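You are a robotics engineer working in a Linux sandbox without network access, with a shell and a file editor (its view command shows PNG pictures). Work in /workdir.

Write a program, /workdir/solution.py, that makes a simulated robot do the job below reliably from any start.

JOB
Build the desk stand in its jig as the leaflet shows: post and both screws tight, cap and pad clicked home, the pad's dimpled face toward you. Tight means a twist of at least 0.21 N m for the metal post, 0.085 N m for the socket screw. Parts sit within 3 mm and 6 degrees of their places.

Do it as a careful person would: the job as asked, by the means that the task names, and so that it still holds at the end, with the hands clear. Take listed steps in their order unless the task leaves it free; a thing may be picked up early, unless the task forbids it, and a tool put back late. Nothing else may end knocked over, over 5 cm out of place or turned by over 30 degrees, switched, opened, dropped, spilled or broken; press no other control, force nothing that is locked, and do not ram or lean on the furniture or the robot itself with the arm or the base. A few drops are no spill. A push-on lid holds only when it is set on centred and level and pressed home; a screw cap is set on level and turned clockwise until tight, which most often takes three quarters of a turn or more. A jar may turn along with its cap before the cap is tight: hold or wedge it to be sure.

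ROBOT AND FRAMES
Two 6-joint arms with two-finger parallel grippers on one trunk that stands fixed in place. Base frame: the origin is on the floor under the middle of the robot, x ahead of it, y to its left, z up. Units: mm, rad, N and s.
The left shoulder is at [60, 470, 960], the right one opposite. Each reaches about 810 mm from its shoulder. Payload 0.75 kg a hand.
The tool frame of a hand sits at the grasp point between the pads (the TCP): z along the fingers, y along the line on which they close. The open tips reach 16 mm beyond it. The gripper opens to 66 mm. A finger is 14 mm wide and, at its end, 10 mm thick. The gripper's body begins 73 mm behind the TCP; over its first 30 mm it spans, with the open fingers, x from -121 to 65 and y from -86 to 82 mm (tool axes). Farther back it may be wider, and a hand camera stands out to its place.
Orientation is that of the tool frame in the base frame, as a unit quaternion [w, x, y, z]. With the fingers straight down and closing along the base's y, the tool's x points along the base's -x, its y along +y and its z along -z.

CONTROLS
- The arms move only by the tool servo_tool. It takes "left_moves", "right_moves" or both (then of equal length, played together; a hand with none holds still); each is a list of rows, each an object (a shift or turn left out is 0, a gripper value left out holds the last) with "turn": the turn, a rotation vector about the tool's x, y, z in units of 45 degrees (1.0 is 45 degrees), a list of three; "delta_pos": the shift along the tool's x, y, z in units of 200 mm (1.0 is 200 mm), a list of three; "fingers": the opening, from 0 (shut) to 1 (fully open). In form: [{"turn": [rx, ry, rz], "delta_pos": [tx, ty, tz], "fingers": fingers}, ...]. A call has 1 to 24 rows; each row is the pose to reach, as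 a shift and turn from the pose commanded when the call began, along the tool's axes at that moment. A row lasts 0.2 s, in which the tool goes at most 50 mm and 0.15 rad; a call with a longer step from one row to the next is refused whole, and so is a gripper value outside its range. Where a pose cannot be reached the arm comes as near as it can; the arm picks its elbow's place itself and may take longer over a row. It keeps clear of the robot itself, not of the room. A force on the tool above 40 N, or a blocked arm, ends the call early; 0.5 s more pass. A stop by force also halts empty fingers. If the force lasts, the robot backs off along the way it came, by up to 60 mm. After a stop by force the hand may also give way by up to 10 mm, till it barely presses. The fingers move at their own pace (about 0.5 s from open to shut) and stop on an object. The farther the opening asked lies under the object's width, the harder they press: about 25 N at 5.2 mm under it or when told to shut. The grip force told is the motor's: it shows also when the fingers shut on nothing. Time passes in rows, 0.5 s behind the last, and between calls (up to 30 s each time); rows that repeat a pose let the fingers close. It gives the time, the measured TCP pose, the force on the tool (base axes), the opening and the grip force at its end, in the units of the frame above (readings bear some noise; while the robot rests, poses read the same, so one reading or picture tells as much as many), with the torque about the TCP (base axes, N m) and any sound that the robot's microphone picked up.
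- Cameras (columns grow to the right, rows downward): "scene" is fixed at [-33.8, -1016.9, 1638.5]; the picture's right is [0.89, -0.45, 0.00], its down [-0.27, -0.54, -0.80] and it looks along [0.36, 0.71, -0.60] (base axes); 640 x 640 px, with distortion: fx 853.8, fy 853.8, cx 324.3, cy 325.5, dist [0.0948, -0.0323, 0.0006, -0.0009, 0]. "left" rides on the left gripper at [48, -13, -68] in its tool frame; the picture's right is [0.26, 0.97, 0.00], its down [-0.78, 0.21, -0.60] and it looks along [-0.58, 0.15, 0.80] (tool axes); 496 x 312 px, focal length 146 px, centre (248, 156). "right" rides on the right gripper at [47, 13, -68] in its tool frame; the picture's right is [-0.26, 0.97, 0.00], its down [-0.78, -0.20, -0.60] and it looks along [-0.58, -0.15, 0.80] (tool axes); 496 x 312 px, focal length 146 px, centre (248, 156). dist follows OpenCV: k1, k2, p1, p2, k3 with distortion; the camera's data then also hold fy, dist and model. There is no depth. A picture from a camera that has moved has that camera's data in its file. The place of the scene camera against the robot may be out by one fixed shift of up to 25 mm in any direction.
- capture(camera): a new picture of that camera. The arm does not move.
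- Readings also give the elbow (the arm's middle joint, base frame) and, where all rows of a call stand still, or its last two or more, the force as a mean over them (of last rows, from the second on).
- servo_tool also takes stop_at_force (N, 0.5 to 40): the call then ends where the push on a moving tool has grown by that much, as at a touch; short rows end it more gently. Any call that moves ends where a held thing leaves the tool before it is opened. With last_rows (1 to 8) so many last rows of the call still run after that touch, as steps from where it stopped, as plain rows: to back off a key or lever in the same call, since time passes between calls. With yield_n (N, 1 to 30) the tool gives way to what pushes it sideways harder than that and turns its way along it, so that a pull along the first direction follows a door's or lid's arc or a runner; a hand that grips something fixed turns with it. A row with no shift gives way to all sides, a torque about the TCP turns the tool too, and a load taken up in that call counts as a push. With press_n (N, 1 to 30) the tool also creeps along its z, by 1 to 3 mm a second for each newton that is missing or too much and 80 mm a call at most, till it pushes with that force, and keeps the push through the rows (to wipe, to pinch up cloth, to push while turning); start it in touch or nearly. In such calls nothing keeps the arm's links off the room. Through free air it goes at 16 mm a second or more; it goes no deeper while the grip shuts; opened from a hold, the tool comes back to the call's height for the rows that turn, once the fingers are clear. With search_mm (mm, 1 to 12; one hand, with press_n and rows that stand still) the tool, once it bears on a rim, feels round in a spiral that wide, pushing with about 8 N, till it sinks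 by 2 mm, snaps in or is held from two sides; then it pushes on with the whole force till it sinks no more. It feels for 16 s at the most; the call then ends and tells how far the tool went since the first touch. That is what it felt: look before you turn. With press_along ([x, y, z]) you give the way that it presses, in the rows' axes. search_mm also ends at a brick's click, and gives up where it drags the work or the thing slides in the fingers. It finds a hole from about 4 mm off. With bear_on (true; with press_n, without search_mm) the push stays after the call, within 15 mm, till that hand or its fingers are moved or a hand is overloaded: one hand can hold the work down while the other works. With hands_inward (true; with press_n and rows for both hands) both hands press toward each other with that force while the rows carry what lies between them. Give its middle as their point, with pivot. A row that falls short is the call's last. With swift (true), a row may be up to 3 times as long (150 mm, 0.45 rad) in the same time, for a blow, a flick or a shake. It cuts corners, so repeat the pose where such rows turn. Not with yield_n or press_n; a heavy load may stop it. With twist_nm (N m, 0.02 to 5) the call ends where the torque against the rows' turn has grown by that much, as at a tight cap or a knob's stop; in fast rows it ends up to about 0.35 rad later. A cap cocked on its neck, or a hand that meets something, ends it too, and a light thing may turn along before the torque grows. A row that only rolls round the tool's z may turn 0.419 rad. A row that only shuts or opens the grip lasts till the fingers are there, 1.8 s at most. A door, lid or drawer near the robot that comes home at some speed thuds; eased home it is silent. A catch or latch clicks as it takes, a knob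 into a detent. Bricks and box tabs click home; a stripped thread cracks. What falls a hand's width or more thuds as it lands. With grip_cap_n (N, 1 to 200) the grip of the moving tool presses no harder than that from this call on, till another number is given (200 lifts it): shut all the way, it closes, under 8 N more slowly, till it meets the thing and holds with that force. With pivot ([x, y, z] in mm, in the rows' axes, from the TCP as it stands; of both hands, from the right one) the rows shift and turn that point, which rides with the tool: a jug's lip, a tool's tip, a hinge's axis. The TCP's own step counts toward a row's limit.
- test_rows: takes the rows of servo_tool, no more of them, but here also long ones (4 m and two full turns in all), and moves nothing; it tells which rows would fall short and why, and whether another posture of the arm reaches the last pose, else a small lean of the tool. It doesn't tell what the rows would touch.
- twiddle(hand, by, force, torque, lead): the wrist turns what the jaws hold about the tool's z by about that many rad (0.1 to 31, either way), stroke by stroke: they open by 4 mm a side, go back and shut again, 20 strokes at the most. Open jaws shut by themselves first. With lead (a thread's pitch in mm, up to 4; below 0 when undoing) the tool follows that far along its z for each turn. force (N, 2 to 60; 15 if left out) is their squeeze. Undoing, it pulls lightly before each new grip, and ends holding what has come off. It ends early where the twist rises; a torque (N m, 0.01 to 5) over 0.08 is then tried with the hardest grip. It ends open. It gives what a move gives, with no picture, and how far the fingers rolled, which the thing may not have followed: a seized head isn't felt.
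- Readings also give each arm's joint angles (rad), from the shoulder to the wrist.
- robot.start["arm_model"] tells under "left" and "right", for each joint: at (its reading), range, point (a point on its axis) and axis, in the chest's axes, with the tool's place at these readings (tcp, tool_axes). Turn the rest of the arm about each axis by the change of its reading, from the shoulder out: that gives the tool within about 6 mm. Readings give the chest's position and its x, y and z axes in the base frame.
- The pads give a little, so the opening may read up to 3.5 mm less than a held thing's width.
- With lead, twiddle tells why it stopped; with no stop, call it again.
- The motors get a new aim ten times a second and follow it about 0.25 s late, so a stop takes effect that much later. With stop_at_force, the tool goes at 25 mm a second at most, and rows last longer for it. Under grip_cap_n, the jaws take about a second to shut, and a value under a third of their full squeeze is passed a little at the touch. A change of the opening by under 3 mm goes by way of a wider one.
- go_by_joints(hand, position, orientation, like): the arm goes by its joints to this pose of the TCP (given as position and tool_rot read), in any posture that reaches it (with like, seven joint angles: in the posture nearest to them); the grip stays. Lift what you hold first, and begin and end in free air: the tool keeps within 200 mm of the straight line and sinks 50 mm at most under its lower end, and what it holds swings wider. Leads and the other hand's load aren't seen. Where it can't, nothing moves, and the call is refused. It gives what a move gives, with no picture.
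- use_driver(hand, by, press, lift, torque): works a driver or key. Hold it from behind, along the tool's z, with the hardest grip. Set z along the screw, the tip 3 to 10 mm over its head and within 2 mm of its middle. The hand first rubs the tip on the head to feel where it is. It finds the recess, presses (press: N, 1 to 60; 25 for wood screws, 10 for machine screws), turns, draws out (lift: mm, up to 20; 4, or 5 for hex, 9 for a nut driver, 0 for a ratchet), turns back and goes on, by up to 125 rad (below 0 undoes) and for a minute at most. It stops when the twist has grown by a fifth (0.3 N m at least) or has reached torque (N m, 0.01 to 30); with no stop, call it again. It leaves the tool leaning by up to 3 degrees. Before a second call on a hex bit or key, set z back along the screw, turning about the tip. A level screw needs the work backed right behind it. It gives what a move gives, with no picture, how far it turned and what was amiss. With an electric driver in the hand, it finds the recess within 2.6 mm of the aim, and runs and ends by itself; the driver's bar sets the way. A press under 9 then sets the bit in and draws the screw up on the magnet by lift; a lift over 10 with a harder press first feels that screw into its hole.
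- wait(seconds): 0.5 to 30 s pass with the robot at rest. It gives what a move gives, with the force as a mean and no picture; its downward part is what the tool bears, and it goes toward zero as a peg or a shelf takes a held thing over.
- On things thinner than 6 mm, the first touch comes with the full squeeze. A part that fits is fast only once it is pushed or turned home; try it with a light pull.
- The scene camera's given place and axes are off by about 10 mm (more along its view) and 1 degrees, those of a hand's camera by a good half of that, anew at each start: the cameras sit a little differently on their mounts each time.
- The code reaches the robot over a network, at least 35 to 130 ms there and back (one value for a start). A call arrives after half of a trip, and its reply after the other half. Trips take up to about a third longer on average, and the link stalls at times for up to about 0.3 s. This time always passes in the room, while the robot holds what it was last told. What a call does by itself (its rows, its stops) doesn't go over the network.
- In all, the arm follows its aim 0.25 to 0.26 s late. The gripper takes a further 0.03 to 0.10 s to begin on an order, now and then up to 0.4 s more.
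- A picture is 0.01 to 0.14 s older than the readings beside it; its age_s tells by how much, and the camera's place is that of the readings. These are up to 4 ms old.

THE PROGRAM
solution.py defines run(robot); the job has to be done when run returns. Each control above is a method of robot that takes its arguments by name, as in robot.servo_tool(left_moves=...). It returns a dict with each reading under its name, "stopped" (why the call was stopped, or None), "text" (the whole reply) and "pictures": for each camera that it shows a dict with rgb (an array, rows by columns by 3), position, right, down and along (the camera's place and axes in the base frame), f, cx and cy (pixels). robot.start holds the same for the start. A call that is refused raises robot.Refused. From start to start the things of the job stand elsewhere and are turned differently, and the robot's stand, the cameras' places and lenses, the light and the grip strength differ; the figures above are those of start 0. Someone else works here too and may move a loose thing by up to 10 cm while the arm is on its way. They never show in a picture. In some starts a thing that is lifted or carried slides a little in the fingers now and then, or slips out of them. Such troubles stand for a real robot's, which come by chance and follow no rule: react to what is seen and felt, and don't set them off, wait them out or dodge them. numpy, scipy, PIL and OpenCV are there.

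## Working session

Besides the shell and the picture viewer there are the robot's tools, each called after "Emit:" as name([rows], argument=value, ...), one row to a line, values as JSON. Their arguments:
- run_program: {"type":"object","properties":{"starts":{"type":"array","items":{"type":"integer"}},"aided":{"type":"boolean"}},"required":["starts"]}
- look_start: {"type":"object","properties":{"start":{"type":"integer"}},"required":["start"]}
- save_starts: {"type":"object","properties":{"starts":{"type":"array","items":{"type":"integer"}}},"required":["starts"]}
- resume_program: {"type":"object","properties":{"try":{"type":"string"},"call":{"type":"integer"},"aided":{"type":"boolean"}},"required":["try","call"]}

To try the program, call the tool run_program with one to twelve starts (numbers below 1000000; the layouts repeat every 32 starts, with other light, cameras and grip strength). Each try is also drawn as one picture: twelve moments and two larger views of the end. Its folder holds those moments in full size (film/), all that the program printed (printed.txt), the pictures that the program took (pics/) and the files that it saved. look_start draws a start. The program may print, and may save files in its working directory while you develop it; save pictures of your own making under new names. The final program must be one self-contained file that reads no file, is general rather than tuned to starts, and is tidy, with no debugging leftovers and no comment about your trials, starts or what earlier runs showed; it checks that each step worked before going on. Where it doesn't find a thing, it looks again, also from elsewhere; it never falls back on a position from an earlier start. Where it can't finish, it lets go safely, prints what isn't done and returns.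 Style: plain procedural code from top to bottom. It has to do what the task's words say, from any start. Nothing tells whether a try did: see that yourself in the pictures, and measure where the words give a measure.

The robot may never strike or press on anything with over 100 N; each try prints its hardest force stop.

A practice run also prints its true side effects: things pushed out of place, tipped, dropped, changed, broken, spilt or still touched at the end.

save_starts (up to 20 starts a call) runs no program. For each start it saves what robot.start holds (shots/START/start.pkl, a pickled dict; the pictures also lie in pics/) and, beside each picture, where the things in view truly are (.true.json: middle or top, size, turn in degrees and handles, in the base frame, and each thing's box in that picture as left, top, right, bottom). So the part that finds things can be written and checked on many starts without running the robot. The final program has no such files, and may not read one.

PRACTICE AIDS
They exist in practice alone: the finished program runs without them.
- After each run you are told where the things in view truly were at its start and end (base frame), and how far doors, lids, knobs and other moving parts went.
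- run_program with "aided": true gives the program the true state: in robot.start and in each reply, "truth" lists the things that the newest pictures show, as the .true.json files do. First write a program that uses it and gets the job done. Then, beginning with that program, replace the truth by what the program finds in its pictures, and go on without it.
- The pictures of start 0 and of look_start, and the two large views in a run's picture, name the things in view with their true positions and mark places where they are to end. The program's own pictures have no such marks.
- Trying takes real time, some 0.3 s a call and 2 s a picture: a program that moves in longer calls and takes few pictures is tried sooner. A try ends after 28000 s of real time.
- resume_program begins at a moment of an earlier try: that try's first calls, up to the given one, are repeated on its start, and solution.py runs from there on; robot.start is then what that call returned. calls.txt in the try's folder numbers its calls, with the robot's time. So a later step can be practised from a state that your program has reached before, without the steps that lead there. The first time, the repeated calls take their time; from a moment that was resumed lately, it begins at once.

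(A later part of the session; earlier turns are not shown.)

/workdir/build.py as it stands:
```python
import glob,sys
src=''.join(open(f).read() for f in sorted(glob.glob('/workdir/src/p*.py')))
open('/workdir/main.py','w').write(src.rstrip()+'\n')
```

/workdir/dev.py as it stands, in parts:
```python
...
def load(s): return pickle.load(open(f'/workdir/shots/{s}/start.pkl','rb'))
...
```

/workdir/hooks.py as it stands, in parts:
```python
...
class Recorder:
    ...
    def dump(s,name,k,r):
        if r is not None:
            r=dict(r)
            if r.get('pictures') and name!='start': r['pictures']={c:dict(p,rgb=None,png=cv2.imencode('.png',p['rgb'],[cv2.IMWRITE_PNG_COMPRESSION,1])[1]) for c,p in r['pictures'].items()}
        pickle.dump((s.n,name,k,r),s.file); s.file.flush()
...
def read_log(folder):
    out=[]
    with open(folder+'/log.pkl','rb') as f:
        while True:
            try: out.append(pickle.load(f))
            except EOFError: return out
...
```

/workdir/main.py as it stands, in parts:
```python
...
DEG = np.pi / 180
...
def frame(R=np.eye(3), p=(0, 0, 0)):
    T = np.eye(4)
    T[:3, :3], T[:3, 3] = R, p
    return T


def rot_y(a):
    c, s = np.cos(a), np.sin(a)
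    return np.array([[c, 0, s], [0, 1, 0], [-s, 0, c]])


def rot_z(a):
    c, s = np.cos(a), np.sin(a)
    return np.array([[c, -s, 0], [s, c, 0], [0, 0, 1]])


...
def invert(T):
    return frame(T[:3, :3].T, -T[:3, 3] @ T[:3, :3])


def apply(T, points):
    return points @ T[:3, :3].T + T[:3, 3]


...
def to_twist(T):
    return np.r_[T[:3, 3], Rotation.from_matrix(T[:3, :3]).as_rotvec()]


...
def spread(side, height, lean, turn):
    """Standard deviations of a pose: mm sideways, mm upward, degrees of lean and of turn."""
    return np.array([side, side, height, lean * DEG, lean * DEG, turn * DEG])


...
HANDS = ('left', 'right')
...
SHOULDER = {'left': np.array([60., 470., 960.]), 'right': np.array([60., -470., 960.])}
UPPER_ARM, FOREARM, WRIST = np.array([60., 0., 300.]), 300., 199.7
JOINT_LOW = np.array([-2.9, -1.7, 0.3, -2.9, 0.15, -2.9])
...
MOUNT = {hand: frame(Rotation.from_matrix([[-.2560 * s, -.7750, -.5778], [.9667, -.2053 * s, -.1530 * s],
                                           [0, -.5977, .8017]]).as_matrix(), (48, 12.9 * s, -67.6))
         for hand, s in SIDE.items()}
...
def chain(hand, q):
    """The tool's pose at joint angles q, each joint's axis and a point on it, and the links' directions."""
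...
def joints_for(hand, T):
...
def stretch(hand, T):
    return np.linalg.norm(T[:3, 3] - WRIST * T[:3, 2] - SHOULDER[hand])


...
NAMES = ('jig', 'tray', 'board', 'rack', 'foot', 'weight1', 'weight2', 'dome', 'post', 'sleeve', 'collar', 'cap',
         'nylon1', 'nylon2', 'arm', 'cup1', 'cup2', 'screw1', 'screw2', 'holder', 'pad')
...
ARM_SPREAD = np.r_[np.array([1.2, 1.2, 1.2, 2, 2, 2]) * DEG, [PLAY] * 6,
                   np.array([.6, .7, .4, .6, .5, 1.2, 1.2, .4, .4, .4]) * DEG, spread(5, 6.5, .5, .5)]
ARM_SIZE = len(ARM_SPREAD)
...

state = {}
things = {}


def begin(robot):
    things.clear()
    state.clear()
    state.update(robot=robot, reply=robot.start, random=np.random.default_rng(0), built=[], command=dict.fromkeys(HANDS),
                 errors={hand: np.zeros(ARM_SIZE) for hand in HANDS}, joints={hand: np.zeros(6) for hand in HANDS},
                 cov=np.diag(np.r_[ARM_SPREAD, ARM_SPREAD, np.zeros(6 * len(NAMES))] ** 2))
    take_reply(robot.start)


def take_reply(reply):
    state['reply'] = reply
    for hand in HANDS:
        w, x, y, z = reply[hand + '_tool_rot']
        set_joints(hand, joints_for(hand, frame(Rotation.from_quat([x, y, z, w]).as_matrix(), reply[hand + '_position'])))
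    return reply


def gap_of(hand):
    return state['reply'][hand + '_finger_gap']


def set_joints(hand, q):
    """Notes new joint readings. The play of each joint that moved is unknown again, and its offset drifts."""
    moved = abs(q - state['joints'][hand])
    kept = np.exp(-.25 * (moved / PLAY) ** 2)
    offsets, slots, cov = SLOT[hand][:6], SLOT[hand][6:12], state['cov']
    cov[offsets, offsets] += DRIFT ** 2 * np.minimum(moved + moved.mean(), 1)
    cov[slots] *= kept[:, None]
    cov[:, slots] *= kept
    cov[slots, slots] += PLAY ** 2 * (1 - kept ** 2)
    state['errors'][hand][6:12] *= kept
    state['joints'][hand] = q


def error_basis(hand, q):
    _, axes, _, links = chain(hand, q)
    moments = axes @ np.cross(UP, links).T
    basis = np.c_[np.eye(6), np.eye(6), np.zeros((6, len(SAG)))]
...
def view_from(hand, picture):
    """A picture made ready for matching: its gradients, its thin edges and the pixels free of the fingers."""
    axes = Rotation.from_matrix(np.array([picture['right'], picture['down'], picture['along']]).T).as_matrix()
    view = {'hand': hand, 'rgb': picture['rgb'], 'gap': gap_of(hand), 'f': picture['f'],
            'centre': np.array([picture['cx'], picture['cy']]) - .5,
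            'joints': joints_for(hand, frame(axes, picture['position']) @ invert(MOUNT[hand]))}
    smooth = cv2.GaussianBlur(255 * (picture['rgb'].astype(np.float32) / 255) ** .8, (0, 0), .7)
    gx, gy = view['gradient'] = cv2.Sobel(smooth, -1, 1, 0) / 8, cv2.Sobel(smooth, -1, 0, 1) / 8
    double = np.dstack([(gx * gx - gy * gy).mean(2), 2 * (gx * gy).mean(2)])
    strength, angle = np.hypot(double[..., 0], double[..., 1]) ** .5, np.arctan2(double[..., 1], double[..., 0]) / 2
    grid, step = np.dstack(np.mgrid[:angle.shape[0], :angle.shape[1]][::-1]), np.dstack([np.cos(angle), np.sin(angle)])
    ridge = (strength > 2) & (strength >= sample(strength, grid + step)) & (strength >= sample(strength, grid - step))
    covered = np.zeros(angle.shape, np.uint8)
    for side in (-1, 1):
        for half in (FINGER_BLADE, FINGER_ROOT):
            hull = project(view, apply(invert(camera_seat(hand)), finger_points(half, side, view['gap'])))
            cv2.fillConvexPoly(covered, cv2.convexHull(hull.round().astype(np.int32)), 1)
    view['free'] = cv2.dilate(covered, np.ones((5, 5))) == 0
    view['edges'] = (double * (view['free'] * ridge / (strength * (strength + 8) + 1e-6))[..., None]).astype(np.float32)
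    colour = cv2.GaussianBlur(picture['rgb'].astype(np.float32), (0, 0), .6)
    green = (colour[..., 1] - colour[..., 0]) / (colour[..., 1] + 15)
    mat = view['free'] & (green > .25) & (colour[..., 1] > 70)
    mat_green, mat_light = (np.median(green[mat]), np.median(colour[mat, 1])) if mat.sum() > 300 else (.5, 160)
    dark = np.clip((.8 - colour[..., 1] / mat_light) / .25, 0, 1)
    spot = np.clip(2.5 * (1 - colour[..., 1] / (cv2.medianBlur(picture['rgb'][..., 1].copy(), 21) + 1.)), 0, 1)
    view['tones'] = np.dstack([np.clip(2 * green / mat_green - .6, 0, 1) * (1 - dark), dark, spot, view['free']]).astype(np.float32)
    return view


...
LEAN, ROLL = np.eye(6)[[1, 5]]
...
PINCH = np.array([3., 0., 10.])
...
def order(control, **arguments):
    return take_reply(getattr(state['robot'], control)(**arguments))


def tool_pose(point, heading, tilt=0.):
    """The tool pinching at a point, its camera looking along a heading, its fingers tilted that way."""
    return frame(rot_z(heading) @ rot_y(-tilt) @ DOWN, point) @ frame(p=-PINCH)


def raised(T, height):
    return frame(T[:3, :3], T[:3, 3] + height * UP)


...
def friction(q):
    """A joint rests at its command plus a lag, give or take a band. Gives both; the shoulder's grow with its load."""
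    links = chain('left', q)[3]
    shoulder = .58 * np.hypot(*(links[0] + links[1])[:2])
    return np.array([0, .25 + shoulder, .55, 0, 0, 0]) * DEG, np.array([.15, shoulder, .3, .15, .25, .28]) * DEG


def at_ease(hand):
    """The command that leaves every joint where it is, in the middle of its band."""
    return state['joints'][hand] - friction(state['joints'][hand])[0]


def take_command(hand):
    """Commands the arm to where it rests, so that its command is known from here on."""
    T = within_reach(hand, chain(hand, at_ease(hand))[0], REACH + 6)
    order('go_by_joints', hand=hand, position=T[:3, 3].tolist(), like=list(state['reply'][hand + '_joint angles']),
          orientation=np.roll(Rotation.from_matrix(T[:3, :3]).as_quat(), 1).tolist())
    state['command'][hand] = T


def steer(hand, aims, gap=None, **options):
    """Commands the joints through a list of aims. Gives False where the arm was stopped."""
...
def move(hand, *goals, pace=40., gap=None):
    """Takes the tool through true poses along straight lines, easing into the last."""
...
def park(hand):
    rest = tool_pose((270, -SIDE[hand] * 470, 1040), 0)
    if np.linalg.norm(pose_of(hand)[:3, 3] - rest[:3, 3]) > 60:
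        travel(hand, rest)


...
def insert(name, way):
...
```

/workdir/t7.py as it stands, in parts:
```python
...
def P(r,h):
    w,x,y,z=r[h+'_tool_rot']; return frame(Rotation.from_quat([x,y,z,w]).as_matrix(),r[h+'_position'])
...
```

```bash
cd /workdir; cat > t9.py <<'E'
from t7 import *
import glob
from scipy.optimize import least_squares
np.set_printoptions(precision=3)
def raw(r,h): return np.round(np.delete(r[h+'_joint angles'],2)/(.1*DEG))*.1*DEG
for h in HANDS:
  D=[];Mo=[]
  for f in glob.glob('runs/008_start*')+['runs/015_start0','runs/018_start0','runs/019_start0']:
    r0=None; ms=[]
    for n,name,k,r in hooks.read_log(f)[1:]:
        if 'refused' in r: continue
        if name=='capture':
            if k['camera']==h and r0:
                p=r['pictures'][h]; ax=Rotation.from_matrix(np.array([p['right'],p['down'],p['along']]).T).as_matrix()
                X=invert(P(r0,h))@frame(ax,p['position']); ms.append(np.r_[X[:3,3],to_twist(invert(MOUNT[h])@X)[3:]/DEG])
            continue
        r0=r
        if not D or (raw(r,h)!=D[-1][0]).any(): D.append((raw(r,h),P(r,h),r['chest position'],r['chest axes']))
    if ms: print(h,f,np.mean(ms,0),np.std(ms,0))
  D=D[::3]
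  A=[];b=[]
  for q,T,cp,ca in D:
    F,axes,pts,links=chain(h,q)
    R1=rot_z(SIDE[h]*q[0])@rot_y(q[1])
    A.append(np.c_[np.eye(3),R1[:,0],R1[:,2],links[1],links[2],np.cross(axes,F[:3,3]-pts).T[:,:5]*DEG]); b.append(T[:3,3]-F[:3,3])
  A=np.vstack(A); b=np.concatenate(b)
  for cols in (range(12),range(7),[0,1,2,6],[6]):
    cols=list(cols); x=np.linalg.lstsq(A[:,cols],b,rcond=None)[0]; print(len(D),x,(b-A[:,cols]@x).reshape(-1,3).std(0))
  print(np.mean([d[2] for d in D],0),np.std([d[2] for d in D],0),np.std([d[3] for d in D],0).max())
E
python t9.py
```

```text
left runs/008_start8 [ 46.658 -13.77  -67.539  -0.015  -0.048  -0.052] [0.35  0.399 0.26  0.055 0.074 0.053]
left runs/008_start10 [ 48.114 -13.58  -67.741   0.035  -0.003  -0.007] [0.397 0.264 0.195 0.039 0.075 0.062]
left runs/008_start7 [ 48.534 -12.807 -67.881   0.071   0.043   0.063] [0.287 0.409 0.296 0.063 0.057 0.076]
left runs/008_start6 [ 45.441 -12.502 -64.498   0.017   0.071   0.025] [0.244 0.247 0.267 0.061 0.05  0.059]
left runs/008_start0 [ 48.08  -12.758 -67.733  -0.063  -0.      0.001] [0.438 0.284 0.189 0.132 0.102 0.066]
left runs/008_start3 [ 48.478 -13.043 -67.863   0.047   0.012  -0.037] [0.499 0.392 0.265 0.09  0.113 0.094]
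left runs/008_start5 [ 46.633 -12.955 -67.444   0.054  -0.11    0.073] [0.331 0.39  0.236 0.052 0.08  0.061]
left runs/008_start1 [ 47.088 -11.54  -67.646   0.054  -0.023  -0.036] [0.576 0.393 0.262 0.05  0.118 0.089]
left runs/008_start2 [ 47.151 -13.573 -67.497   0.13    0.013   0.045] [0.424 0.217 0.328 0.043 0.091 0.082]
left runs/008_start11 [ 47.031 -11.723 -67.525   0.055  -0.086   0.065] [0.602 0.209 0.271 0.09  0.129 0.064]
left runs/008_start4 [ 47.995 -12.054 -67.812   0.058  -0.023  -0.083] [0.312 0.249 0.247 0.052 0.057 0.08 ]
left runs/008_start9 [ 48.097 -12.272 -67.912   0.032   0.085  -0.043] [0.389 0.357 0.323 0.065 0.091 0.057]
left runs/015_start0 [ 47.846 -12.97  -67.885   0.036   0.053   0.01 ] [0.492 0.441 0.204 0.078 0.068 0.057]
left runs/018_start0 [ 48.133 -13.09  -67.857  -0.005   0.057   0.026] [0.196 0.268 0.152 0.05  0.039 0.049]
left runs/019_start0 [ 48.133 -13.245 -67.967   0.025   0.058   0.032] [0.149 0.136 0.238 0.042 0.041 0.042]
171 [ 0.26  -0.003  0.124 -0.05  -0.07  -0.019  0.093  0.016 -0.085  0.104  0.     0.005] [0.246 0.246 0.33 ]
171 [ 0.099 -0.068  0.132 -0.451 -0.072 -0.036  0.134] [0.247 0.247 0.33 ]
171 [-0.205  0.134  0.232  0.116] [0.263 0.28  0.413]
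171 [-0.15] [0.268 0.276 0.416]
[ -0.065   0.027 960.009] [0.081 0.067 0.047] 3.0867001685138324e-05
right runs/008_start8 [ 48.04   11.805 -66.775  -0.001   0.021  -0.046] [0.486 0.422 0.257 0.118 0.11  0.092]
right runs/008_start10 [ 48.543  12.6   -66.908   0.025   0.007   0.022] [0.244 0.339 0.225 0.038 0.073 0.067]
right runs/008_start7 [ 48.239  13.301 -66.858   0.062   0.015   0.03 ] [0.396 0.25  0.207 0.064 0.091 0.049]
right runs/008_start6 [ 48.289  12.804 -67.186   0.03    0.092   0.055] [0.26  0.221 0.213 0.039 0.041 0.061]
right runs/008_start0 [ 47.82   13.136 -67.126  -0.023   0.063   0.025] [0.302 0.272 0.184 0.072 0.082 0.067]
right runs/008_start3 [ 48.37   13.369 -66.647   0.147   0.002  -0.009] [0.517 0.426 0.243 0.066 0.084 0.052]
right runs/008_start5 [ 47.376  12.013 -66.894   0.087  -0.077   0.036] [0.31  0.214 0.174 0.055 0.085 0.073]
right runs/008_start1 [ 46.854  12.964 -66.446   0.016  -0.016  -0.013] [0.377 0.326 0.284 0.094 0.06  0.075]
right runs/008_start2 [ 48.059  12.094 -66.904   0.147   0.013   0.014] [0.403 0.39  0.266 0.077 0.061 0.056]
right runs/008_start11 [ 46.894  12.875 -66.664   0.049  -0.113   0.122] [0.273 0.276 0.356 0.059 0.06  0.045]
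right runs/008_start4 [ 47.454  13.284 -66.939   0.048  -0.028  -0.056] [0.408 0.256 0.404 0.094 0.064 0.069]
right runs/008_start9 [ 47.575  13.339 -66.986   0.086   0.021  -0.035] [0.337 0.229 0.304 0.11  0.097 0.062]
right runs/018_start0 [ 47.625  13.082 -67.029  -0.01    0.01   -0.026] [0.317 0.208 0.236 0.077 0.046 0.042]
right runs/019_start0 [ 47.594  13.058 -67.045   0.038   0.031  -0.054] [0.496 0.235 0.193 0.056 0.065 0.056]
135 [ 0.13  -0.197  0.07  -0.038 -0.     0.029  0.119  0.009 -0.088  0.11   0.049 -0.035] [0.249 0.219 0.287]
135 [ 0.013  0.003  0.097 -0.469 -0.064  0.071  0.106] [0.249 0.226 0.287]
135 [-0.262 -0.138  0.011 -0.002] [0.252 0.258 0.364]
135 [-0.045] [0.252 0.257 0.364]
[ -0.062   0.026 960.01 ] [0.097 0.072 0.053] 5.042480718553336e-05
```

```bash
cd /workdir; python - <<'E'
import re
s=open('src/p2_filter.py').read()
old=s[s.index('def begin(robot):'):s.index('def gap_of')]
new='''def begin(robot):
    things.clear()
    state.clear()
    state.update(robot=robot, random=np.random.default_rng(0), built=[], command=dict.fromkeys(HANDS), mount={},
                 errors={hand: np.zeros(ARM_SIZE) for hand in HANDS}, joints={hand: np.zeros(6) for hand in HANDS},
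                 cov=np.diag(np.r_[ARM_SPREAD, ARM_SPREAD, np.zeros(6 * len(NAMES))] ** 2))
    take_reply(robot.start)
    for hand in HANDS:
        tool = camera_reading(robot.start['pictures'][hand]) @ invert(MOUNT[hand])
        state['mount'][hand] = frame(p=-apply(invert(tool), np.array(robot.start[hand + '_position']))) @ MOUNT[hand]


def camera_reading(picture):
    axes = np.array([picture['right'], picture['down'], picture['along']]).T
    return frame(Rotation.from_matrix(axes).as_matrix(), picture['position'])


def joints_at(hand, T, rough, deviation):
    """Joint angles that agree best with a pose reading and with rough angles."""
    q = rough
    for _ in range(2):
        F, axes, points, _ = chain(hand, q)
        J = np.c_[np.cross(axes, T[:3, 3] - points), axes].T / READING[:, None]
        miss = np.r_[T[:3, 3] - F[:3, 3], Rotation.from_matrix(T[:3, :3] @ F[:3, :3].T).as_rotvec()] / READING
        q = q + np.linalg.solve(J.T @ J + np.eye(6) / deviation ** 2, J.T @ miss + (rough - q) / deviation ** 2)
    return q


def take_reply(reply):
    state['reply'] = reply
    for hand in HANDS:
        T = frame(Rotation.from_quat(np.roll(reply[hand + '_tool_rot'], -1)).as_matrix(), reply[hand + '_position'])
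        set_joints(hand, joints_at(hand, T, np.delete(reply[hand + '_joint angles'], 2), .04 * DEG))
    return reply


'''
s=s.replace(old,new).replace("state = {}\n","READING = spread(.07, .07, .05, .05)\n\nstate = {}\n")
open('src/p2_filter.py','w').write(s)
s=open('src/p3_sight.py').read()
s=s.replace("""    axes = Rotation.from_matrix(np.array([picture['right'], picture['down'], picture['along']]).T).as_matrix()
""","")
s=s.replace("""'joints': joints_for(hand, frame(axes, picture['position']) @ invert(MOUNT[hand]))}""","""'joints': joints_at(hand, camera_reading(picture) @ invert(state['mount'][hand]), state['joints'][hand], .07 * DEG)}""")
open('src/p3_sight.py','w').write(s)
s=open('src/p1_geometry.py').read()
s=s.replace("np.array([60., 0., 300.]), 300., 199.7","np.array([59.55, 0., 299.95]), 300., 199.8")
open('src/p1_geometry.py','w').write(s)
E
python build.py
cat > solution.py <<'E'
import sys,os; os.environ['OPENBLAS_NUM_THREADS']='1'; sys.path.insert(0,'/workdir')
import main as M, hooks, pickle
from main import *
def run(robot):
    begin(hooks.Recorder(robot)); out=[]; rng=np.random.default_rng(1); hand='right'
    park('left')
    for where in (tool_pose((414,-95,915),80*DEG,0),tool_pose((414,-95,915),45*DEG,24*DEG)):
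      move(hand,raised(where,60),where); q=lambda: state['joints'][hand]; home=q().copy()
      def go(tag,u,aims):
        q0=q().copy(); steer(hand,aims); q1=q().copy(); out.append((tag,u,q0,q1,np.array(aims)))
      for i in range(160):
        m=i%8; band=friction(q())[1]; e=at_ease(hand)
        u=rng.uniform(.06,.5,6)*np.sign(home-q()+rng.normal(0,.2*DEG,6))*DEG
        u*=[0,0,0,1,1,0] if m<5 else [0,1,0,0,0,0] if m<7 else [1,1,1,1,1,1]
        s=np.sign(u)
        if m==0: a=e+s*band+u; go('step',u,[a-u/2,a])
        elif m==1: go('ramp',u,[e+s*band+u*k for k in (0,.25,.5,.75,1,1)])
        elif m==2: go('dither',u,[e+u+s*a*DEG for a in (.6,-.5,.4,-.3,.2,-.1,0)])
        elif m==3: go('dither2',u,[e+u+s*a*DEG for a in (.5,-.5,.45,-.45,.4,-.4,.35,-.35,.3,-.3,.25,-.2,.1,0)])
        elif m==4: go('ease',u*0,[e])
        elif m==5: go('sh ramp',u,[e+s*band+u*k for k in (0,.25,.5,.75,1,1)])
        elif m==6: go('sh dither',u,[e+u+s*(band+a*DEG)*(-1)**k for k,a in enumerate((.5,.4,.3,.2,.1,0,-.1,-.2,-.4))]+[e+u])
        else: go('all dither',u,[e+u+s*np.maximum(band+a*DEG,0)*(-1)**k for k,a in enumerate((.4,.35,.3,.25,.2,.15,.1,.05,0,-.1))]+[e+u])
    pickle.dump(out,open('id.pkl','wb'))
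E
cat > t9.py <<'E'
from dbg import *
import sys
O=pickle.load(open(sys.argv[1]+'/id.pkl','rb')); h='right'
for part in (O[:len(O)//2],O[len(O)//2:]):
  print('stretch',stretch(h,chain(h,part[0][2])[0]),part[0][2]/DEG)
  for tag in dict.fromkeys(o[0] for o in part):
    S=[o for o in part if o[0]==tag]; E=np.array([o[3]-o[2]-o[1] for o in S])/DEG; sg=np.array([np.sign(o[1]) for o in S]); sg[sg==0]=1
    R=rot_z(-S[0][2][0])
    X=np.array([R@(apply(chain(h,o[3])[0],PINCH)-apply(chain(h,o[2]+o[1])[0],PINCH)) for o in S])
    print('%10s'%tag,'bias',(E*sg).mean(0),'mean',E.mean(0),'sd',(E*sg).std(0),'tip rms',np.sqrt((X**2).mean(0)))
E
```

```text
(no output)
```

Emit:
run_program(starts=[6])

```text
start 6: the program ran to its end; ended at 647 s after 325 calls; force stops 0; side effects: none; picture: runs/020_start6/film.png
truly, at the start (base frame, mm): foot plate middle [386.0, 150.0, 776.0], turned 108.0 degrees; steel weight middle [515.0, 225.0, 769.0], turned -90.0 degrees; steel weight middle [515.0, 130.0, 769.0], turned -90.0 degrees; base dome middle [396.0, 295.0, 766.0], turned -10.0 degrees; grip sleeve middle [634.0, 235.0, 790.0], turned 101.0 degrees; arm collar middle [385.0, -343.0, 765.0], turned 3.0 degrees; swivel arm middle [403.0, -501.0, 766.0], turned 9.0 degrees; pad holder middle [535.0, -287.0, 766.0], turned 94.0 degrees; nylon washer middle [545.0, 58.0, 767.0], turned -88.0 degrees; brass cup washer middle [547.0, -28.0, 769.0], turned -88.0 degrees; nylon washer middle [546.0, 15.0, 767.0], turned -88.0 degrees; brass cup washer middle [548.0, -71.0, 769.0], turned -88.0 degrees; metal post middle [641.0, 171.0, 805.0], turned -132.0 degrees; post cap middle [336.0, -417.0, 757.0], turned 24.0 degrees; sample charging pad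 middle [601.0, -436.0, 820.0], turned -85.0 degrees; socket screw middle [533.0, -233.0, 759.0], turned 78.0 degrees
truly, at the end (base frame, mm): foot plate middle [386.0, 150.0, 776.0], turned 108.0 degrees; steel weight middle [515.0, 225.0, 769.0], turned -90.0 degrees; steel weight middle [515.0, 130.0, 769.0], turned -90.0 degrees; base dome middle [396.0, 295.0, 766.0], turned -10.0 degrees; grip sleeve middle [634.0, 235.0, 790.0], turned 101.0 degrees; arm collar middle [385.0, -343.0, 765.0], turned 3.0 degrees; swivel arm middle [403.0, -501.0, 766.0], turned 9.0 degrees; pad holder middle [535.0, -287.0, 766.0], turned 94.0 degrees; nylon washer middle [545.0, 58.0, 767.0], turned -88.0 degrees; brass cup washer middle [547.0, -28.0, 769.0], turned -88.0 degrees; nylon washer middle [546.0, 15.0, 767.0], turned -88.0 degrees; brass cup washer middle [548.0, -71.0, 769.0], turned -88.0 degrees; metal post middle [641.0, 171.0, 805.0], turned -132.0 degrees; post cap middle [336.0, -417.0, 757.0], turned 24.0 degrees; sample charging pad middle [601.0, -436.0, 820.0], turned -85.0 degrees; socket screw middle [533.0, -233.0, 759.0], turned 78.0 degrees
```

```bash
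cd /workdir; python t9.py runs/020_start6
```

```text
stretch 545.5207302813734 [ 46.93  35.81  62.79   0.12  81.48 -33.41]
      step bias [-0.01 -0.01 -0.08  0.   -0.11 -0.01] mean [-0.01 -0.01 -0.08 -0.04  0.06 -0.01] sd [0.02 0.03 0.18 0.1  0.21 0.03] tip rms [0.57 0.43 0.98]
      ramp bias [-0.   -0.   -0.08 -0.05 -0.12 -0.  ] mean [-0.   -0.   -0.08 -0.09  0.13 -0.  ] sd [0.02 0.02 0.17 0.13 0.18 0.05] tip rms [0.68 0.56 0.94]
    dither bias [-0.01 -0.02 -0.08  0.    0.02 -0.02] mean [-0.01 -0.02 -0.08 -0.08  0.07 -0.02] sd [0.03 0.02 0.2  0.1  0.19 0.07] tip rms [0.54 0.42 1.17]
   dither2 bias [ 0.   -0.03 -0.04 -0.05 -0.01 -0.03] mean [ 0.   -0.03 -0.04 -0.13  0.03 -0.03] sd [0.03 0.02 0.14 0.13 0.16 0.06] tip rms [0.32 0.58 0.78]
      ease bias [-0.01 -0.   -0.06  0.01  0.06 -0.01] mean [-0.01 -0.   -0.06  0.01  0.06 -0.01] sd [0.02 0.02 0.14 0.02 0.13 0.03] tip rms [0.22 0.19 0.67]
   sh ramp bias [ 0.    0.04  0.09 -0.16 -0.14  0.01] mean [ 0.   -0.06  0.09 -0.16 -0.14  0.01] sd [0.03 0.15 0.12 0.08 0.15 0.04] tip rms [0.35 0.68 1.43]
 sh dither bias [-0.02  0.04 -0.05 -0.06  0.01 -0.02] mean [-0.02  0.03 -0.05 -0.06  0.01 -0.02] sd [0.06 0.19 0.38 0.07 0.24 0.09] tip rms [0.94 0.64 1.5 ]
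all dither bias [-0.01 -0.12  0.07 -0.08  0.02 -0.07] mean [-0.02 -0.12  0.04 -0.08 -0.04 -0.05] sd [0.09 0.23 0.39 0.09 0.24 0.12] tip rms [1.04 0.99 1.67]
stretch 456.6782363049819 [47.16 19.45 93.39 -1.75 43.08  3.41]
      step bias [ 0.02 -0.01 -0.01 -0.02  0.06  0.03] mean [ 0.02 -0.01 -0.01 -0.06  0.08  0.03] sd [0.05 0.02 0.05 0.16 0.23 0.12] tip rms [0.74 0.59 0.35]
      ramp bias [ 0.06 -0.01 -0.01 -0.03 -0.    0.14] mean [ 0.06 -0.01 -0.01 -0.21  0.04  0.14] sd [0.05 0.02 0.06 0.29 0.15 0.18] tip rms [0.55 0.53 0.33]
    dither bias [ 0.04 -0.02 -0.04 -0.07 -0.01  0.14] mean [ 0.04 -0.02 -0.04 -0.12  0.07  0.14] sd [0.07 0.02 0.08 0.2  0.14 0.23] tip rms [0.33 0.51 0.48]
   dither2 bias [ 0.06 -0.02 -0.04 -0.07 -0.08  0.15] mean [ 0.06 -0.02 -0.04 -0.11  0.11  0.15] sd [0.05 0.02 0.06 0.17 0.14 0.2 ] tip rms [0.38 0.57 0.44]
      ease bias [ 0.01 -0.01 -0.01 -0.02  0.03  0.03] mean [ 0.01 -0.01 -0.01 -0.02  0.03  0.03] sd [0.02 0.01 0.02 0.08 0.09 0.08] tip rms [0.27 0.23 0.12]
   sh ramp bias [ 0.03  0.06 -0.   -0.17  0.04  0.15] mean [ 0.03 -0.06 -0.   -0.17  0.04  0.15] sd [0.04 0.12 0.04 0.18 0.14 0.16] tip rms [0.43 0.31 1.09]
 sh dither bias [ 0.03 -0.09  0.01 -0.13  0.07  0.13] mean [ 0.03 -0.08  0.01 -0.13  0.07  0.13] sd [0.08 0.2  0.12 0.21 0.18 0.27] tip rms [0.48 0.8  1.57]
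all dither bias [-0.02 -0.05 -0.08 -0.1  -0.09 -0.13] mean [ 0.05 -0.03 -0.11 -0.1   0.02  0.13] sd [0.13 0.15 0.29 0.19 0.19 0.25] tip rms [1.25 1.02 2.01]
```

```bash
cd /workdir; cat > t10.py <<'E'
from dbg import *
import sys
O=pickle.load(open('runs/020_start6/id.pkl','rb')); h='right'
for i,o in enumerate(O):
    if o[0]=='dither2': print(i,(o[3]-o[4][-1])/DEG, ' | ease dq',(O[i+1][3]-O[i+1][2])/DEG,' | shramp dq',(O[i+2][3]-O[i+2][2])/DEG)
E
python t10.py
```

```text
3 [ 0.05  1.22  0.64 -0.15 -0.21 -0.  ]  | ease dq [-0.    0.01  0.    0.   -0.    0.  ]  | shramp dq [ 0.06  0.02  0.07 -0.05 -0.14  0.1 ]
11 [ 0.02  1.24  0.56 -0.15  0.05  0.03]  | ease dq [ 0.01 -0.03  0.06  0.   -0.03  0.  ]  | shramp dq [-0.02 -0.43 -0.07 -0.07  0.12 -0.  ]
19 [-0.01  1.22  0.53 -0.06  0.03  0.03]  | ease dq [-0.01 -0.03  0.06 -0.   -0.03 -0.  ]  | shramp dq [ 0.    0.25  0.24 -0.21 -0.13  0.02]
27 [ 0.    1.25  0.55 -0.11  0.02 -0.08]  | ease dq [-0.04 -0.02 -0.04  0.1   0.24 -0.02]  | shramp dq [ 0.02  0.26 -0.02 -0.21 -0.08  0.02]
35 [-0.    1.24  0.5  -0.19  0.19 -0.13]  | ease dq [ 0.   -0.01 -0.   -0.    0.   -0.  ]  | shramp dq [ 0.    0.58 -0.05 -0.13  0.05  0.01]
43 [-0.03  1.24  0.52 -0.14 -0.12 -0.13]  | ease dq [0. 0. 0. 0. 0. 0.]  | shramp dq [ 0.   -0.52  0.01 -0.02 -0.01  0.04]
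51 [ 0.09  1.21  0.61 -0.17 -0.08 -0.  ]  | ease dq [-0.02 -0.01  0.02  0.03 -0.02 -0.01]  | shramp dq [ 0.02  0.31  0.28 -0.25 -0.28  0.02]
59 [ 0.02  1.18  0.81 -0.17 -0.26 -0.05]  | ease dq [-0.03 -0.01  0.01 -0.01  0.01 -0.01]  | shramp dq [-0.02  0.35 -0.03 -0.14 -0.06 -0.07]
67 [ 0.01  1.21  0.5  -0.2   0.13 -0.07]  | ease dq [ 0.01  0.02 -0.06  0.    0.04  0.  ]  | shramp dq [-0.04 -0.04  0.26 -0.18 -0.33 -0.04]
75 [-0.01  1.26  0.18 -0.15  0.38 -0.02]  | ease dq [-0.    0.03 -0.39  0.04  0.31 -0.  ]  | shramp dq [-0.    0.27  0.21 -0.22 -0.15  0.01]
83 [-0.05  1.23  0.39 -0.14  0.15 -0.09]  | ease dq [-0.06 -0.    0.    0.02  0.   -0.09]  | shramp dq [-0.01 -0.57  0.03 -0.02 -0.02 -0.  ]
91 [-0.02  1.24  0.46 -0.08  0.13  0.04]  | ease dq [-0.06  0.   -0.02  0.   -0.01 -0.06]  | shramp dq [-0.02  0.43  0.13 -0.19 -0.29 -0.  ]
99 [ 0.01  1.24  0.56 -0.04 -0.06  0.07]  | ease dq [-0.   -0.01 -0.    0.    0.    0.  ]  | shramp dq [ 0.    0.13  0.16 -0.26 -0.32  0.01]
107 [-0.04  1.21  0.76 -0.14 -0.2  -0.03]  | ease dq [ 0.   -0.02  0.02  0.   -0.02  0.  ]  | shramp dq [ 0.03  0.27  0.09 -0.25 -0.24  0.02]
115 [-0.01  1.18  0.53 -0.04 -0.01 -0.09]  | ease dq [ 0.    0.02 -0.05 -0.    0.04  0.  ]  | shramp dq [-0.03  0.29  0.1  -0.27 -0.27  0.  ]
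123 [-0.04  1.22  0.37 -0.19  0.14 -0.09]  | ease dq [-0.01  0.06 -0.51 -0.    0.46 -0.  ]  | shramp dq [-0.02  0.12  0.07 -0.18 -0.01  0.  ]
131 [ 0.01  1.22  0.57 -0.08  0.09  0.02]  | ease dq [-0.   -0.01 -0.    0.    0.    0.  ]  | shramp dq [ 0.08  0.3   0.32 -0.23 -0.46  0.11]
139 [-0.02  1.25  0.37 -0.12 -0.01  0.08]  | ease dq [ 0.01  0.01 -0.23  0.    0.26  0.  ]  | shramp dq [ 0.   -0.61  0.07 -0.1  -0.11  0.01]
147 [ 0.02  1.27  0.45 -0.2   0.03 -0.06]  | ease dq [-0.   -0.   -0.01  0.02 -0.    0.06]  | shramp dq [-0.01  0.56  0.02 -0.19 -0.1  -0.06]
155 [ 0.    1.27  0.32 -0.16  0.26  0.03]  | ease dq [ 0.01 -0.   -0.01  0.   -0.    0.  ]  | shramp dq [ 0.   -0.41 -0.13 -0.09  0.05  0.  ]
163 [ 0.01  1.04  0.6  -0.09 -0.14  0.19]  | ease dq [ 0.   -0.02  0.05  0.02 -0.03  0.  ]  | shramp dq [ 0.   -0.24 -0.04 -0.01  0.12 -0.  ]
171 [ 0.04  1.08  0.47  0.1   0.2  -0.05]  | ease dq [-0.01 -0.    0.    0.02 -0.   -0.01]  | shramp dq [ 0.01 -0.31  0.03 -0.    0.02 -0.01]
179 [ 0.08  1.05  0.54  0.05 -0.05  0.33]  | ease dq [ 0.    0.   -0.    0.05  0.   -0.12]  | shramp dq [ 0.02 -0.51  0.01 -0.02  0.17  0.12]
187 [ 0.02  1.06  0.53 -0.04  0.05  0.06]  | ease dq [ 0.01 -0.01 -0.   -0.01 -0.03  0.  ]  | shramp dq [ 0.1   0.31 -0.   -0.5  -0.08  0.45]
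195 [ 0.03  1.06  0.48 -0.01  0.12 -0.09]  | ease dq [-0.   -0.01 -0.02 -0.   -0.   -0.  ]  | shramp dq [-0.01 -0.37  0.01 -0.01  0.3   0.11]
203 [ 0.07  1.07  0.49  0.06  0.35 -0.22]  | ease dq [-0.01 -0.03 -0.06 -0.33  0.32  0.21]  | shramp dq [ 0.03  0.34 -0.05 -0.31  0.16  0.27]
211 [0.04 1.04 0.52 0.02 0.18 0.06]  | ease dq [-0.01  0.   -0.   -0.   -0.01 -0.  ]  | shramp dq [-0.01 -0.54 -0.07 -0.1  -0.03  0.  ]
219 [ 0.1   1.05  0.56 -0.1  -0.    0.37]  | ease dq [ 0.04 -0.   -0.01 -0.06  0.    0.22]  | shramp dq [ 0.06  0.35  0.02 -0.45 -0.1   0.48]
227 [ 0.07  1.03  0.55 -0.24  0.07  0.27]  | ease dq [ 0.01 -0.   -0.01  0.   -0.    0.  ]  | shramp dq [ 0.04  0.03  0.02 -0.24 -0.09  0.13]
235 [ 0.05  1.08  0.48 -0.05  0.14  0.19]  | ease dq [-0.01 -0.   -0.01 -0.   -0.   -0.  ]  | shramp dq [-0.02 -0.7   0.04  0.06  0.    0.  ]
243 [ 0.03  1.1   0.32 -0.28  0.18  0.2 ]  | ease dq [-0.01  0.01 -0.02  0.01  0.1  -0.  ]  | shramp dq [ 0.03 -0.59  0.03 -0.05  0.   -0.01]
251 [ 0.17  1.03  0.49 -0.06  0.16 -0.01]  | ease dq [ 0.04 -0.01 -0.01 -0.05  0.02  0.2 ]  | shramp dq [ 0.08  0.46 -0.03 -0.25 -0.02  0.18]
259 [ 0.    1.06  0.51 -0.08 -0.09  0.29]  | ease dq [ 0.   -0.01 -0.   -0.    0.14  0.01]  | shramp dq [ 0.11  0.05 -0.01 -0.33 -0.12  0.3 ]
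267 [ 0.01  1.09  0.49 -0.01  0.25  0.03]  | ease dq [ 0.   -0.   -0.01  0.    0.15 -0.  ]  | shramp dq [ 0.    0.41 -0.03 -0.21 -0.    0.17]
275 [ 0.06  1.02  0.56 -0.11  0.11  0.18]  | ease dq [ 0.    0.   -0.    0.03 -0.02  0.  ]  | shramp dq [ 0.08  0.18  0.02 -0.48 -0.19  0.39]
283 [ 0.17  1.09  0.46 -0.56  0.08  0.69]  | ease dq [ 0.04 -0.01  0.01 -0.07  0.11  0.13]  | shramp dq [ 0.04 -0.19 -0.04 -0.01  0.18 -0.  ]
291 [ 0.    1.07  0.47 -0.05  0.26 -0.15]  | ease dq [ 0.   -0.01 -0.   -0.    0.   -0.  ]  | shramp dq [-0.01 -0.45  0.02 -0.04  0.21  0.07]
299 [ 0.14  1.1   0.54 -0.17  0.01  0.21]  | ease dq [ 0.01 -0.02  0.01  0.    0.01  0.  ]  | shramp dq [ 0.05 -0.01  0.08 -0.42 -0.18  0.32]
307 [ 0.04  1.09  0.5  -0.19  0.11  0.33]  | ease dq [ 0.   -0.01 -0.   -0.    0.   -0.  ]  | shramp dq [-0.01 -0.15 -0.08 -0.    0.22 -0.01]
315 [-0.02  1.05  0.55 -0.36  0.23  0.06]  | ease dq [ 0.01 -0.01 -0.01 -0.06 -0.12  0.03]  | shramp dq [ 0.01 -0.35 -0.02 -0.01  0.16 -0.  ]
```

```bash
cd /workdir; cat > solution.py <<'E'
import sys,os; os.environ['OPENBLAS_NUM_THREADS']='1'; sys.path.insert(0,'/workdir')
import main as M, hooks, pickle
from main import *
def run(robot):
    begin(hooks.Recorder(robot)); out=[]; rng=np.random.default_rng(1); hand='right'
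    park('left')
    for where in (tool_pose((414,-95,915),80*DEG,0),tool_pose((414,-95,915),45*DEG,24*DEG)):
      move(hand,raised(where,60),where); q=lambda: state['joints'][hand]; home=q().copy()
      def go(tag,u,aims):
        q0=q().copy(); steer(hand,aims); q1=q().copy(); out.append((tag,u,q0,q1,np.array(aims)))
      def gj(tag,u,aim):
        q0=q().copy(); T=chain(hand,aim)[0]
        order('go_by_joints', hand=hand, position=T[:3, 3].tolist(), like=list(state['reply'][hand + '_joint angles']),orientation=np.roll(Rotation.from_matrix(T[:3, :3]).as_quat(), 1).tolist())
        state['command'][hand]=T; out.append((tag,u,q0,q().copy(),np.array([aim])))
      def wr(): return rng.uniform(.06,.5,6)*np.sign(home-q()+rng.normal(0,.2*DEG,6))*DEG*[0,0,0,1,1,0]
      B=lambda: friction(q())[1]; E=lambda: at_ease(hand)
      for i in range(14):
        gj('J ease',np.zeros(6),E())
        for _ in range(2): u=wr(); gj('J wrist',u,E()+np.sign(u)*B()+u)
        u=.4*DEG*LEAN; gj('J down',u,E()+LEAN*B()+u)
        u=(home-q())*LEAN; gj('J up',u,E()-LEAN*B()+u)
        edge=lambda: E()+LEAN*(B()-.25*DEG)
        go('edge',np.zeros(6),[edge()]*3)
        for _ in range(2): u=wr(); a=edge()+np.sign(u)*B()+u; go('e wrist',u,[a-u/2,a])
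        u=.4*DEG*LEAN; a=E()+LEAN*B()+u; go('e down',u,[a-u/2,a])
        u=(home-q())*LEAN; a=E()-LEAN*B()+u; go('up',u,[a-u/2,a])
        q0=q().copy(); order('wait',seconds=2); out.append(('wait',np.zeros(6),q0,q().copy(),None))
    pickle.dump(out,open('id.pkl','wb'))
E
```

```text
(no output)
```

Emit:
run_program(starts=[6])

```text
start 6: the program ran to its end; ended at 329 s after 313 calls; force stops 0; side effects: none; picture: runs/021_start6/film.png
truly, at the start (base frame, mm): foot plate middle [386.0, 150.0, 776.0], turned 108.0 degrees; steel weight middle [515.0, 225.0, 769.0], turned -90.0 degrees; steel weight middle [515.0, 130.0, 769.0], turned -90.0 degrees; base dome middle [396.0, 295.0, 766.0], turned -10.0 degrees; grip sleeve middle [634.0, 235.0, 790.0], turned 101.0 degrees; arm collar middle [385.0, -343.0, 765.0], turned 3.0 degrees; swivel arm middle [403.0, -501.0, 766.0], turned 9.0 degrees; pad holder middle [535.0, -287.0, 766.0], turned 94.0 degrees; nylon washer middle [545.0, 58.0, 767.0], turned -88.0 degrees; brass cup washer middle [547.0, -28.0, 769.0], turned -88.0 degrees; nylon washer middle [546.0, 15.0, 767.0], turned -88.0 degrees; brass cup washer middle [548.0, -71.0, 769.0], turned -88.0 degrees; metal post middle [641.0, 171.0, 805.0], turned -132.0 degrees; post cap middle [336.0, -417.0, 757.0], turned 24.0 degrees; sample charging pad middle [601.0, -436.0, 820.0], turned -85.0 degrees; socket screw middle [533.0, -233.0, 759.0], turned 78.0 degrees
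truly, at the end (base frame, mm): foot plate middle [386.0, 150.0, 776.0], turned 108.0 degrees; steel weight middle [515.0, 225.0, 769.0], turned -90.0 degrees; steel weight middle [515.0, 130.0, 769.0], turned -90.0 degrees; base dome middle [396.0, 295.0, 766.0], turned -10.0 degrees; grip sleeve middle [634.0, 235.0, 790.0], turned 101.0 degrees; arm collar middle [385.0, -343.0, 765.0], turned 3.0 degrees; swivel arm middle [403.0, -501.0, 766.0], turned 9.0 degrees; pad holder middle [535.0, -287.0, 766.0], turned 94.0 degrees; nylon washer middle [545.0, 58.0, 767.0], turned -88.0 degrees; brass cup washer middle [547.0, -28.0, 769.0], turned -88.0 degrees; nylon washer middle [546.0, 15.0, 767.0], turned -88.0 degrees; brass cup washer middle [548.0, -71.0, 769.0], turned -88.0 degrees; metal post middle [641.0, 171.0, 805.0], turned -132.0 degrees; post cap middle [336.0, -417.0, 757.0], turned 24.0 degrees; sample charging pad middle [601.0, -436.0, 820.0], turned -85.0 degrees; socket screw middle [533.0, -233.0, 759.0], turned 78.0 degrees
```

```bash
cd /workdir; python t9.py runs/021_start6
```

```text
stretch 544.9284445554646 [ 46.99  35.71  63.04  -0.1   81.37 -33.38]
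    J ease bias [ 0.   -0.03  0.03 -0.   -0.13  0.  ] mean [ 0.   -0.03  0.03 -0.   -0.13  0.  ] sd [0.01 0.03 0.06 0.04 0.1  0.01] tip rms [0.42 0.11 0.29]
   J wrist bias [-0.   -0.   -0.03 -0.09 -0.    0.  ] mean [-0.   -0.   -0.03 -0.12  0.09  0.  ] sd [0.02 0.02 0.06 0.15 0.25 0.02] tip rms [0.73 0.65 0.29]
    J down bias [ 0.   -0.07 -0.01 -0.06 -0.02  0.  ] mean [ 0.   -0.07 -0.01 -0.06 -0.02  0.  ] sd [0.02 0.03 0.04 0.04 0.08 0.02] tip rms [0.32 0.28 0.77]
      J up bias [-0.    0.05 -0.07  0.    0.1  -0.01] mean [-0.   -0.1  -0.07  0.    0.1  -0.01] sd [0.01 0.12 0.09 0.04 0.14 0.03] tip rms [0.31 0.15 1.37]
      edge bias [ 0.01 -0.05 -0.01 -0.12  0.03  0.  ] mean [ 0.01 -0.05 -0.01 -0.12  0.03  0.  ] sd [0.04 0.08 0.15 0.08 0.15 0.04] tip rms [0.37 0.52 1.02]
   e wrist bias [-0.    0.04 -0.06 -0.05  0.06 -0.  ] mean [-0.    0.04 -0.06 -0.08  0.09 -0.  ] sd [0.02 0.06 0.11 0.12 0.22 0.03] tip rms [0.73 0.56 0.38]
    e down bias [ 0.    0.07 -0.02 -0.06 -0.04 -0.02] mean [ 0.    0.07 -0.02 -0.06 -0.04 -0.02] sd [0.02 0.14 0.09 0.03 0.14 0.03] tip rms [0.38 0.26 1.12]
        up bias [ 0.    0.14 -0.09 -0.05  0.07  0.  ] mean [ 0.   -0.14 -0.09 -0.05  0.07  0.  ] sd [0.01 0.2  0.21 0.06 0.19 0.04] tip rms [0.44 0.25 2.21]
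      wait bias [ 0.   -0.12 -0.    0.   -0.01  0.  ] mean [ 0.   -0.12 -0.    0.   -0.01  0.  ] sd [0.01 0.05 0.05 0.03 0.05 0.01] tip rms [0.27 0.13 1.23]
stretch 458.0857788660897 [46.83 19.43 92.98 -1.2  43.61  2.69]
    J ease bias [ 0.   -0.02 -0.01  0.14  0.05 -0.02] mean [ 0.   -0.02 -0.01  0.14  0.05 -0.02] sd [0.01 0.01 0.02 0.05 0.06 0.04] tip rms [0.17 0.37 0.21]
   J wrist bias [-0.   -0.01 -0.01  0.01 -0.12 -0.03] mean [-0.   -0.01 -0.01 -0.01  0.14 -0.03] sd [0.01 0.02 0.04 0.17 0.2  0.15] tip rms [0.67 0.43 0.25]
    J down bias [-0.    0.   -0.03 -0.11  0.    0.03] mean [-0.    0.   -0.03 -0.11  0.    0.03] sd [0.02 0.07 0.02 0.08 0.08 0.05] tip rms [0.32 0.37 0.61]
      J up bias [ 0.    0.03  0.01  0.04  0.12 -0.  ] mean [ 0.   -0.04  0.01  0.04  0.12 -0.  ] sd [0.01 0.07 0.03 0.05 0.09 0.03] tip rms [0.49 0.16 0.67]
      edge bias [ 0.01 -0.05 -0.02 -0.24  0.09  0.06] mean [ 0.01 -0.05 -0.02 -0.24  0.09  0.06] sd [0.03 0.02 0.03 0.06 0.1  0.09] tip rms [0.31 0.58 0.51]
   e wrist bias [ 0.    0.01 -0.01 -0.01 -0.07 -0.02] mean [ 0.    0.01 -0.01 -0.05  0.08 -0.02] sd [0.02 0.02 0.03 0.18 0.14 0.1 ] tip rms [0.5  0.43 0.27]
    e down bias [-0.01 -0.02  0.   -0.11 -0.02  0.03] mean [-0.01 -0.02  0.   -0.11 -0.02  0.03] sd [0.02 0.09 0.03 0.06 0.1  0.07] tip rms [0.3  0.43 0.91]
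        up bias [ 0.01  0.11 -0.01  0.03  0.18 -0.02] mean [ 0.01 -0.11 -0.01  0.03  0.18 -0.02] sd [0.03 0.1  0.04 0.06 0.16 0.05] tip rms [0.65 0.38 1.21]
      wait bias [-0.   -0.11 -0.04 -0.01 -0.    0.  ] mean [-0.   -0.11 -0.04 -0.01 -0.    0.  ] sd [0.02 0.05 0.04 0.01 0.07 0.02] tip rms [0.38 0.19 1.35]
```

```bash
cd /workdir; cat > t10.py <<'E'
from dbg import *
import sys
O=pickle.load(open('runs/021_start6/id.pkl','rb')); h='right'
for j in (3,4):
  for part in (O[:len(O)//2],O[len(O)//2:]):
    for tag in ('J wrist','e wrist'):
        D=sorted([((o[4][-1][j]-o[2][j])/DEG,(o[3][j]-o[2][j])/DEG) for o in part if o[0]==tag])
        print(j,tag,' '.join('%d>%d'%(round(a*100),round(b*100)) for a,b in D))
E
python t10.py
```

```text
3 J wrist -63>-59 -53>-19 -42>-18 -33>-38 -31>-42 -30>-28 22>0 24>0 25>-1 26>0 28>14 29>0 32>-4 37>0 41>17 41>4 42>10 43>0 49>29 49>8 53>10 55>38 56>0 56>37 63>38 64>62 64>41 64>42
3 e wrist -59>-46 -40>-26 -38>-26 -35>-30 -24>-29 22>4 24>20 24>20 25>6 28>2 28>0 32>4 33>22 33>18 34>10 34>2 36>10 37>26 37>10 37>14 40>27 49>9 51>7 54>28 58>13 60>36 63>60 63>35
3 J wrist -62>-37 -62>-49 -61>-44 -59>-43 -57>-50 -56>-38 -44>-48 -34>-3 -24>-8 -24>-12 -23>-41 25>4 25>6 27>0 28>-1 29>0 30>-1 30>1 31>0 34>4 34>0 41>2 47>56 50>54 52>76 59>70 61>69 65>70
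3 e wrist -50>-54 -44>-28 -33>-17 -31>-31 -27>-28 22>17 23>24 24>10 26>0 28>51 28>47 28>26 29>3 31>8 31>39 35>29 37>17 38>22 39>2 42>22 45>1 46>19 49>4 50>13 50>15 50>32 51>24 54>10
4 J wrist -74>-76 -73>-68 -63>0 -61>-5 -59>-18 -54>3 -52>3 -48>0 -46>-59 -45>-64 -44>2 -42>-3 -42>-1 -41>-11 -38>-2 -36>7 -34>-3 37>20 37>-3 39>0 41>7 43>7 51>66 57>66 59>73 60>54 68>60 71>67
4 e wrist -75>-33 -73>-50 -68>-16 -63>-7 -62>-26 -61>-20 -58>-14 -56>-35 -55>-10 -51>-26 -50>-46 -48>-26 -48>-24 -48>-1 -40>-26 -38>-51 -37>-23 -33>-44 31>28 34>51 38>38 44>58 48>77 56>46 57>47 59>30 71>42 73>53
4 J wrist -75>-9 -71>11 -70>-12 -67>-47 -59>-14 -56>2 -56>-7 -54>-5 -53>3 -51>1 -50>-3 -50>-9 -48>-17 -48>-3 -47>-4 -45>-10 -44>-31 -44>0 -41>1 -39>-26 -37>-20 -37>-4 -37>-13 -34>-16 -31>-26 33>-10 58>60 69>62
4 e wrist -74>-55 -72>-43 -72>-24 -70>-35 -69>-15 -69>-20 -66>-27 -66>-13 -64>-29 -57>-40 -54>-11 -52>-15 -52>-35 -49>-9 -48>-15 -48>-28 -47>-21 -47>-29 -39>-3 -38>0 -38>-15 -33>11 -33>2 31>25 36>-2 40>47 62>25 64>20
```

```bash
cd /workdir; cat > solution.py <<'E'
import sys,os; os.environ['OPENBLAS_NUM_THREADS']='1'; sys.path.insert(0,'/workdir')
import main as M, hooks, pickle
from main import *
def run(robot):
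    begin(hooks.Recorder(robot)); out=[]; rng=np.random.default_rng(1); hand='right'
    park('left')
    for where in (tool_pose((414,-95,915),80*DEG,0),tool_pose((414,-95,915),45*DEG,24*DEG)):
      move(hand,raised(where,60),where); q=lambda: state['joints'][hand]; home=q().copy(); rest=at_ease(hand)
      def gj(aim):
        T=chain(hand,aim)[0]
        order('go_by_joints', hand=hand, position=T[:3, 3].tolist(), like=list(state['reply'][hand + '_joint angles']),orientation=np.roll(Rotation.from_matrix(T[:3, :3]).as_quat(), 1).tolist())
        state['command'][hand]=T
      for tag,r in (('J all',[1,-3,-1.5,1.2,1.2,1.2]),('J all2',[-3,-5,-3,-3,-3,-3]),('J w+1',[0,0,0,1,1,0]),('J w-1',[0,0,0,-1,-1,0]),('J w+2.5',[0,0,0,2.5,2.5,0]),('J w-2.5',[0,0,0,-2.5,-2.5,0]),('S w+1',[0,0,0,1,1,0]),('S w-2.5',[0,0,0,-2.5,-2.5,0]),('S all',[1,-3,-1.5,1.2,1.2,1.2])):
        r=np.array(r)*DEG
        for i in range(9):
            t=rest+rng.uniform(-.15,.15,6)*DEG*(r!=0)
            if tag[0]=='J': gj(t+r); gj(t)
            else: steer(hand,[t+r,t+r,t+r,t,t])
            q1=q().copy()
            if i%3==0: order('wait',seconds=1)
            out.append((tag,t,q1,q().copy()))
    pickle.dump(out,open('id.pkl','wb'))
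E
cat > t10.py <<'E'
from dbg import *
import sys
O=pickle.load(open(sys.argv[1]+'/id.pkl','rb')); h='right'
for part in (O[:len(O)//2],O[len(O)//2:]):
  for tag in dict.fromkeys(o[0] for o in part):
    S=[o for o in part if o[0]==tag]; R=rot_z(-S[0][2][0]); tip=lambda q: R@apply(chain(h,q)[0],PINCH)
    E=np.array([o[2]-o[1] for o in S])/DEG; X=np.array([tip(o[2])-tip(o[1]) for o in S]); C=np.array([tip(o[3])-tip(o[2]) for o in S[::3]])
    print('%8s'%tag,'lag',E.mean(0),'sd',E.std(0,ddof=1),'tip sd',X.std(0,ddof=1),'creep',abs(C).mean(0))
E
```

```text
(no output)
```

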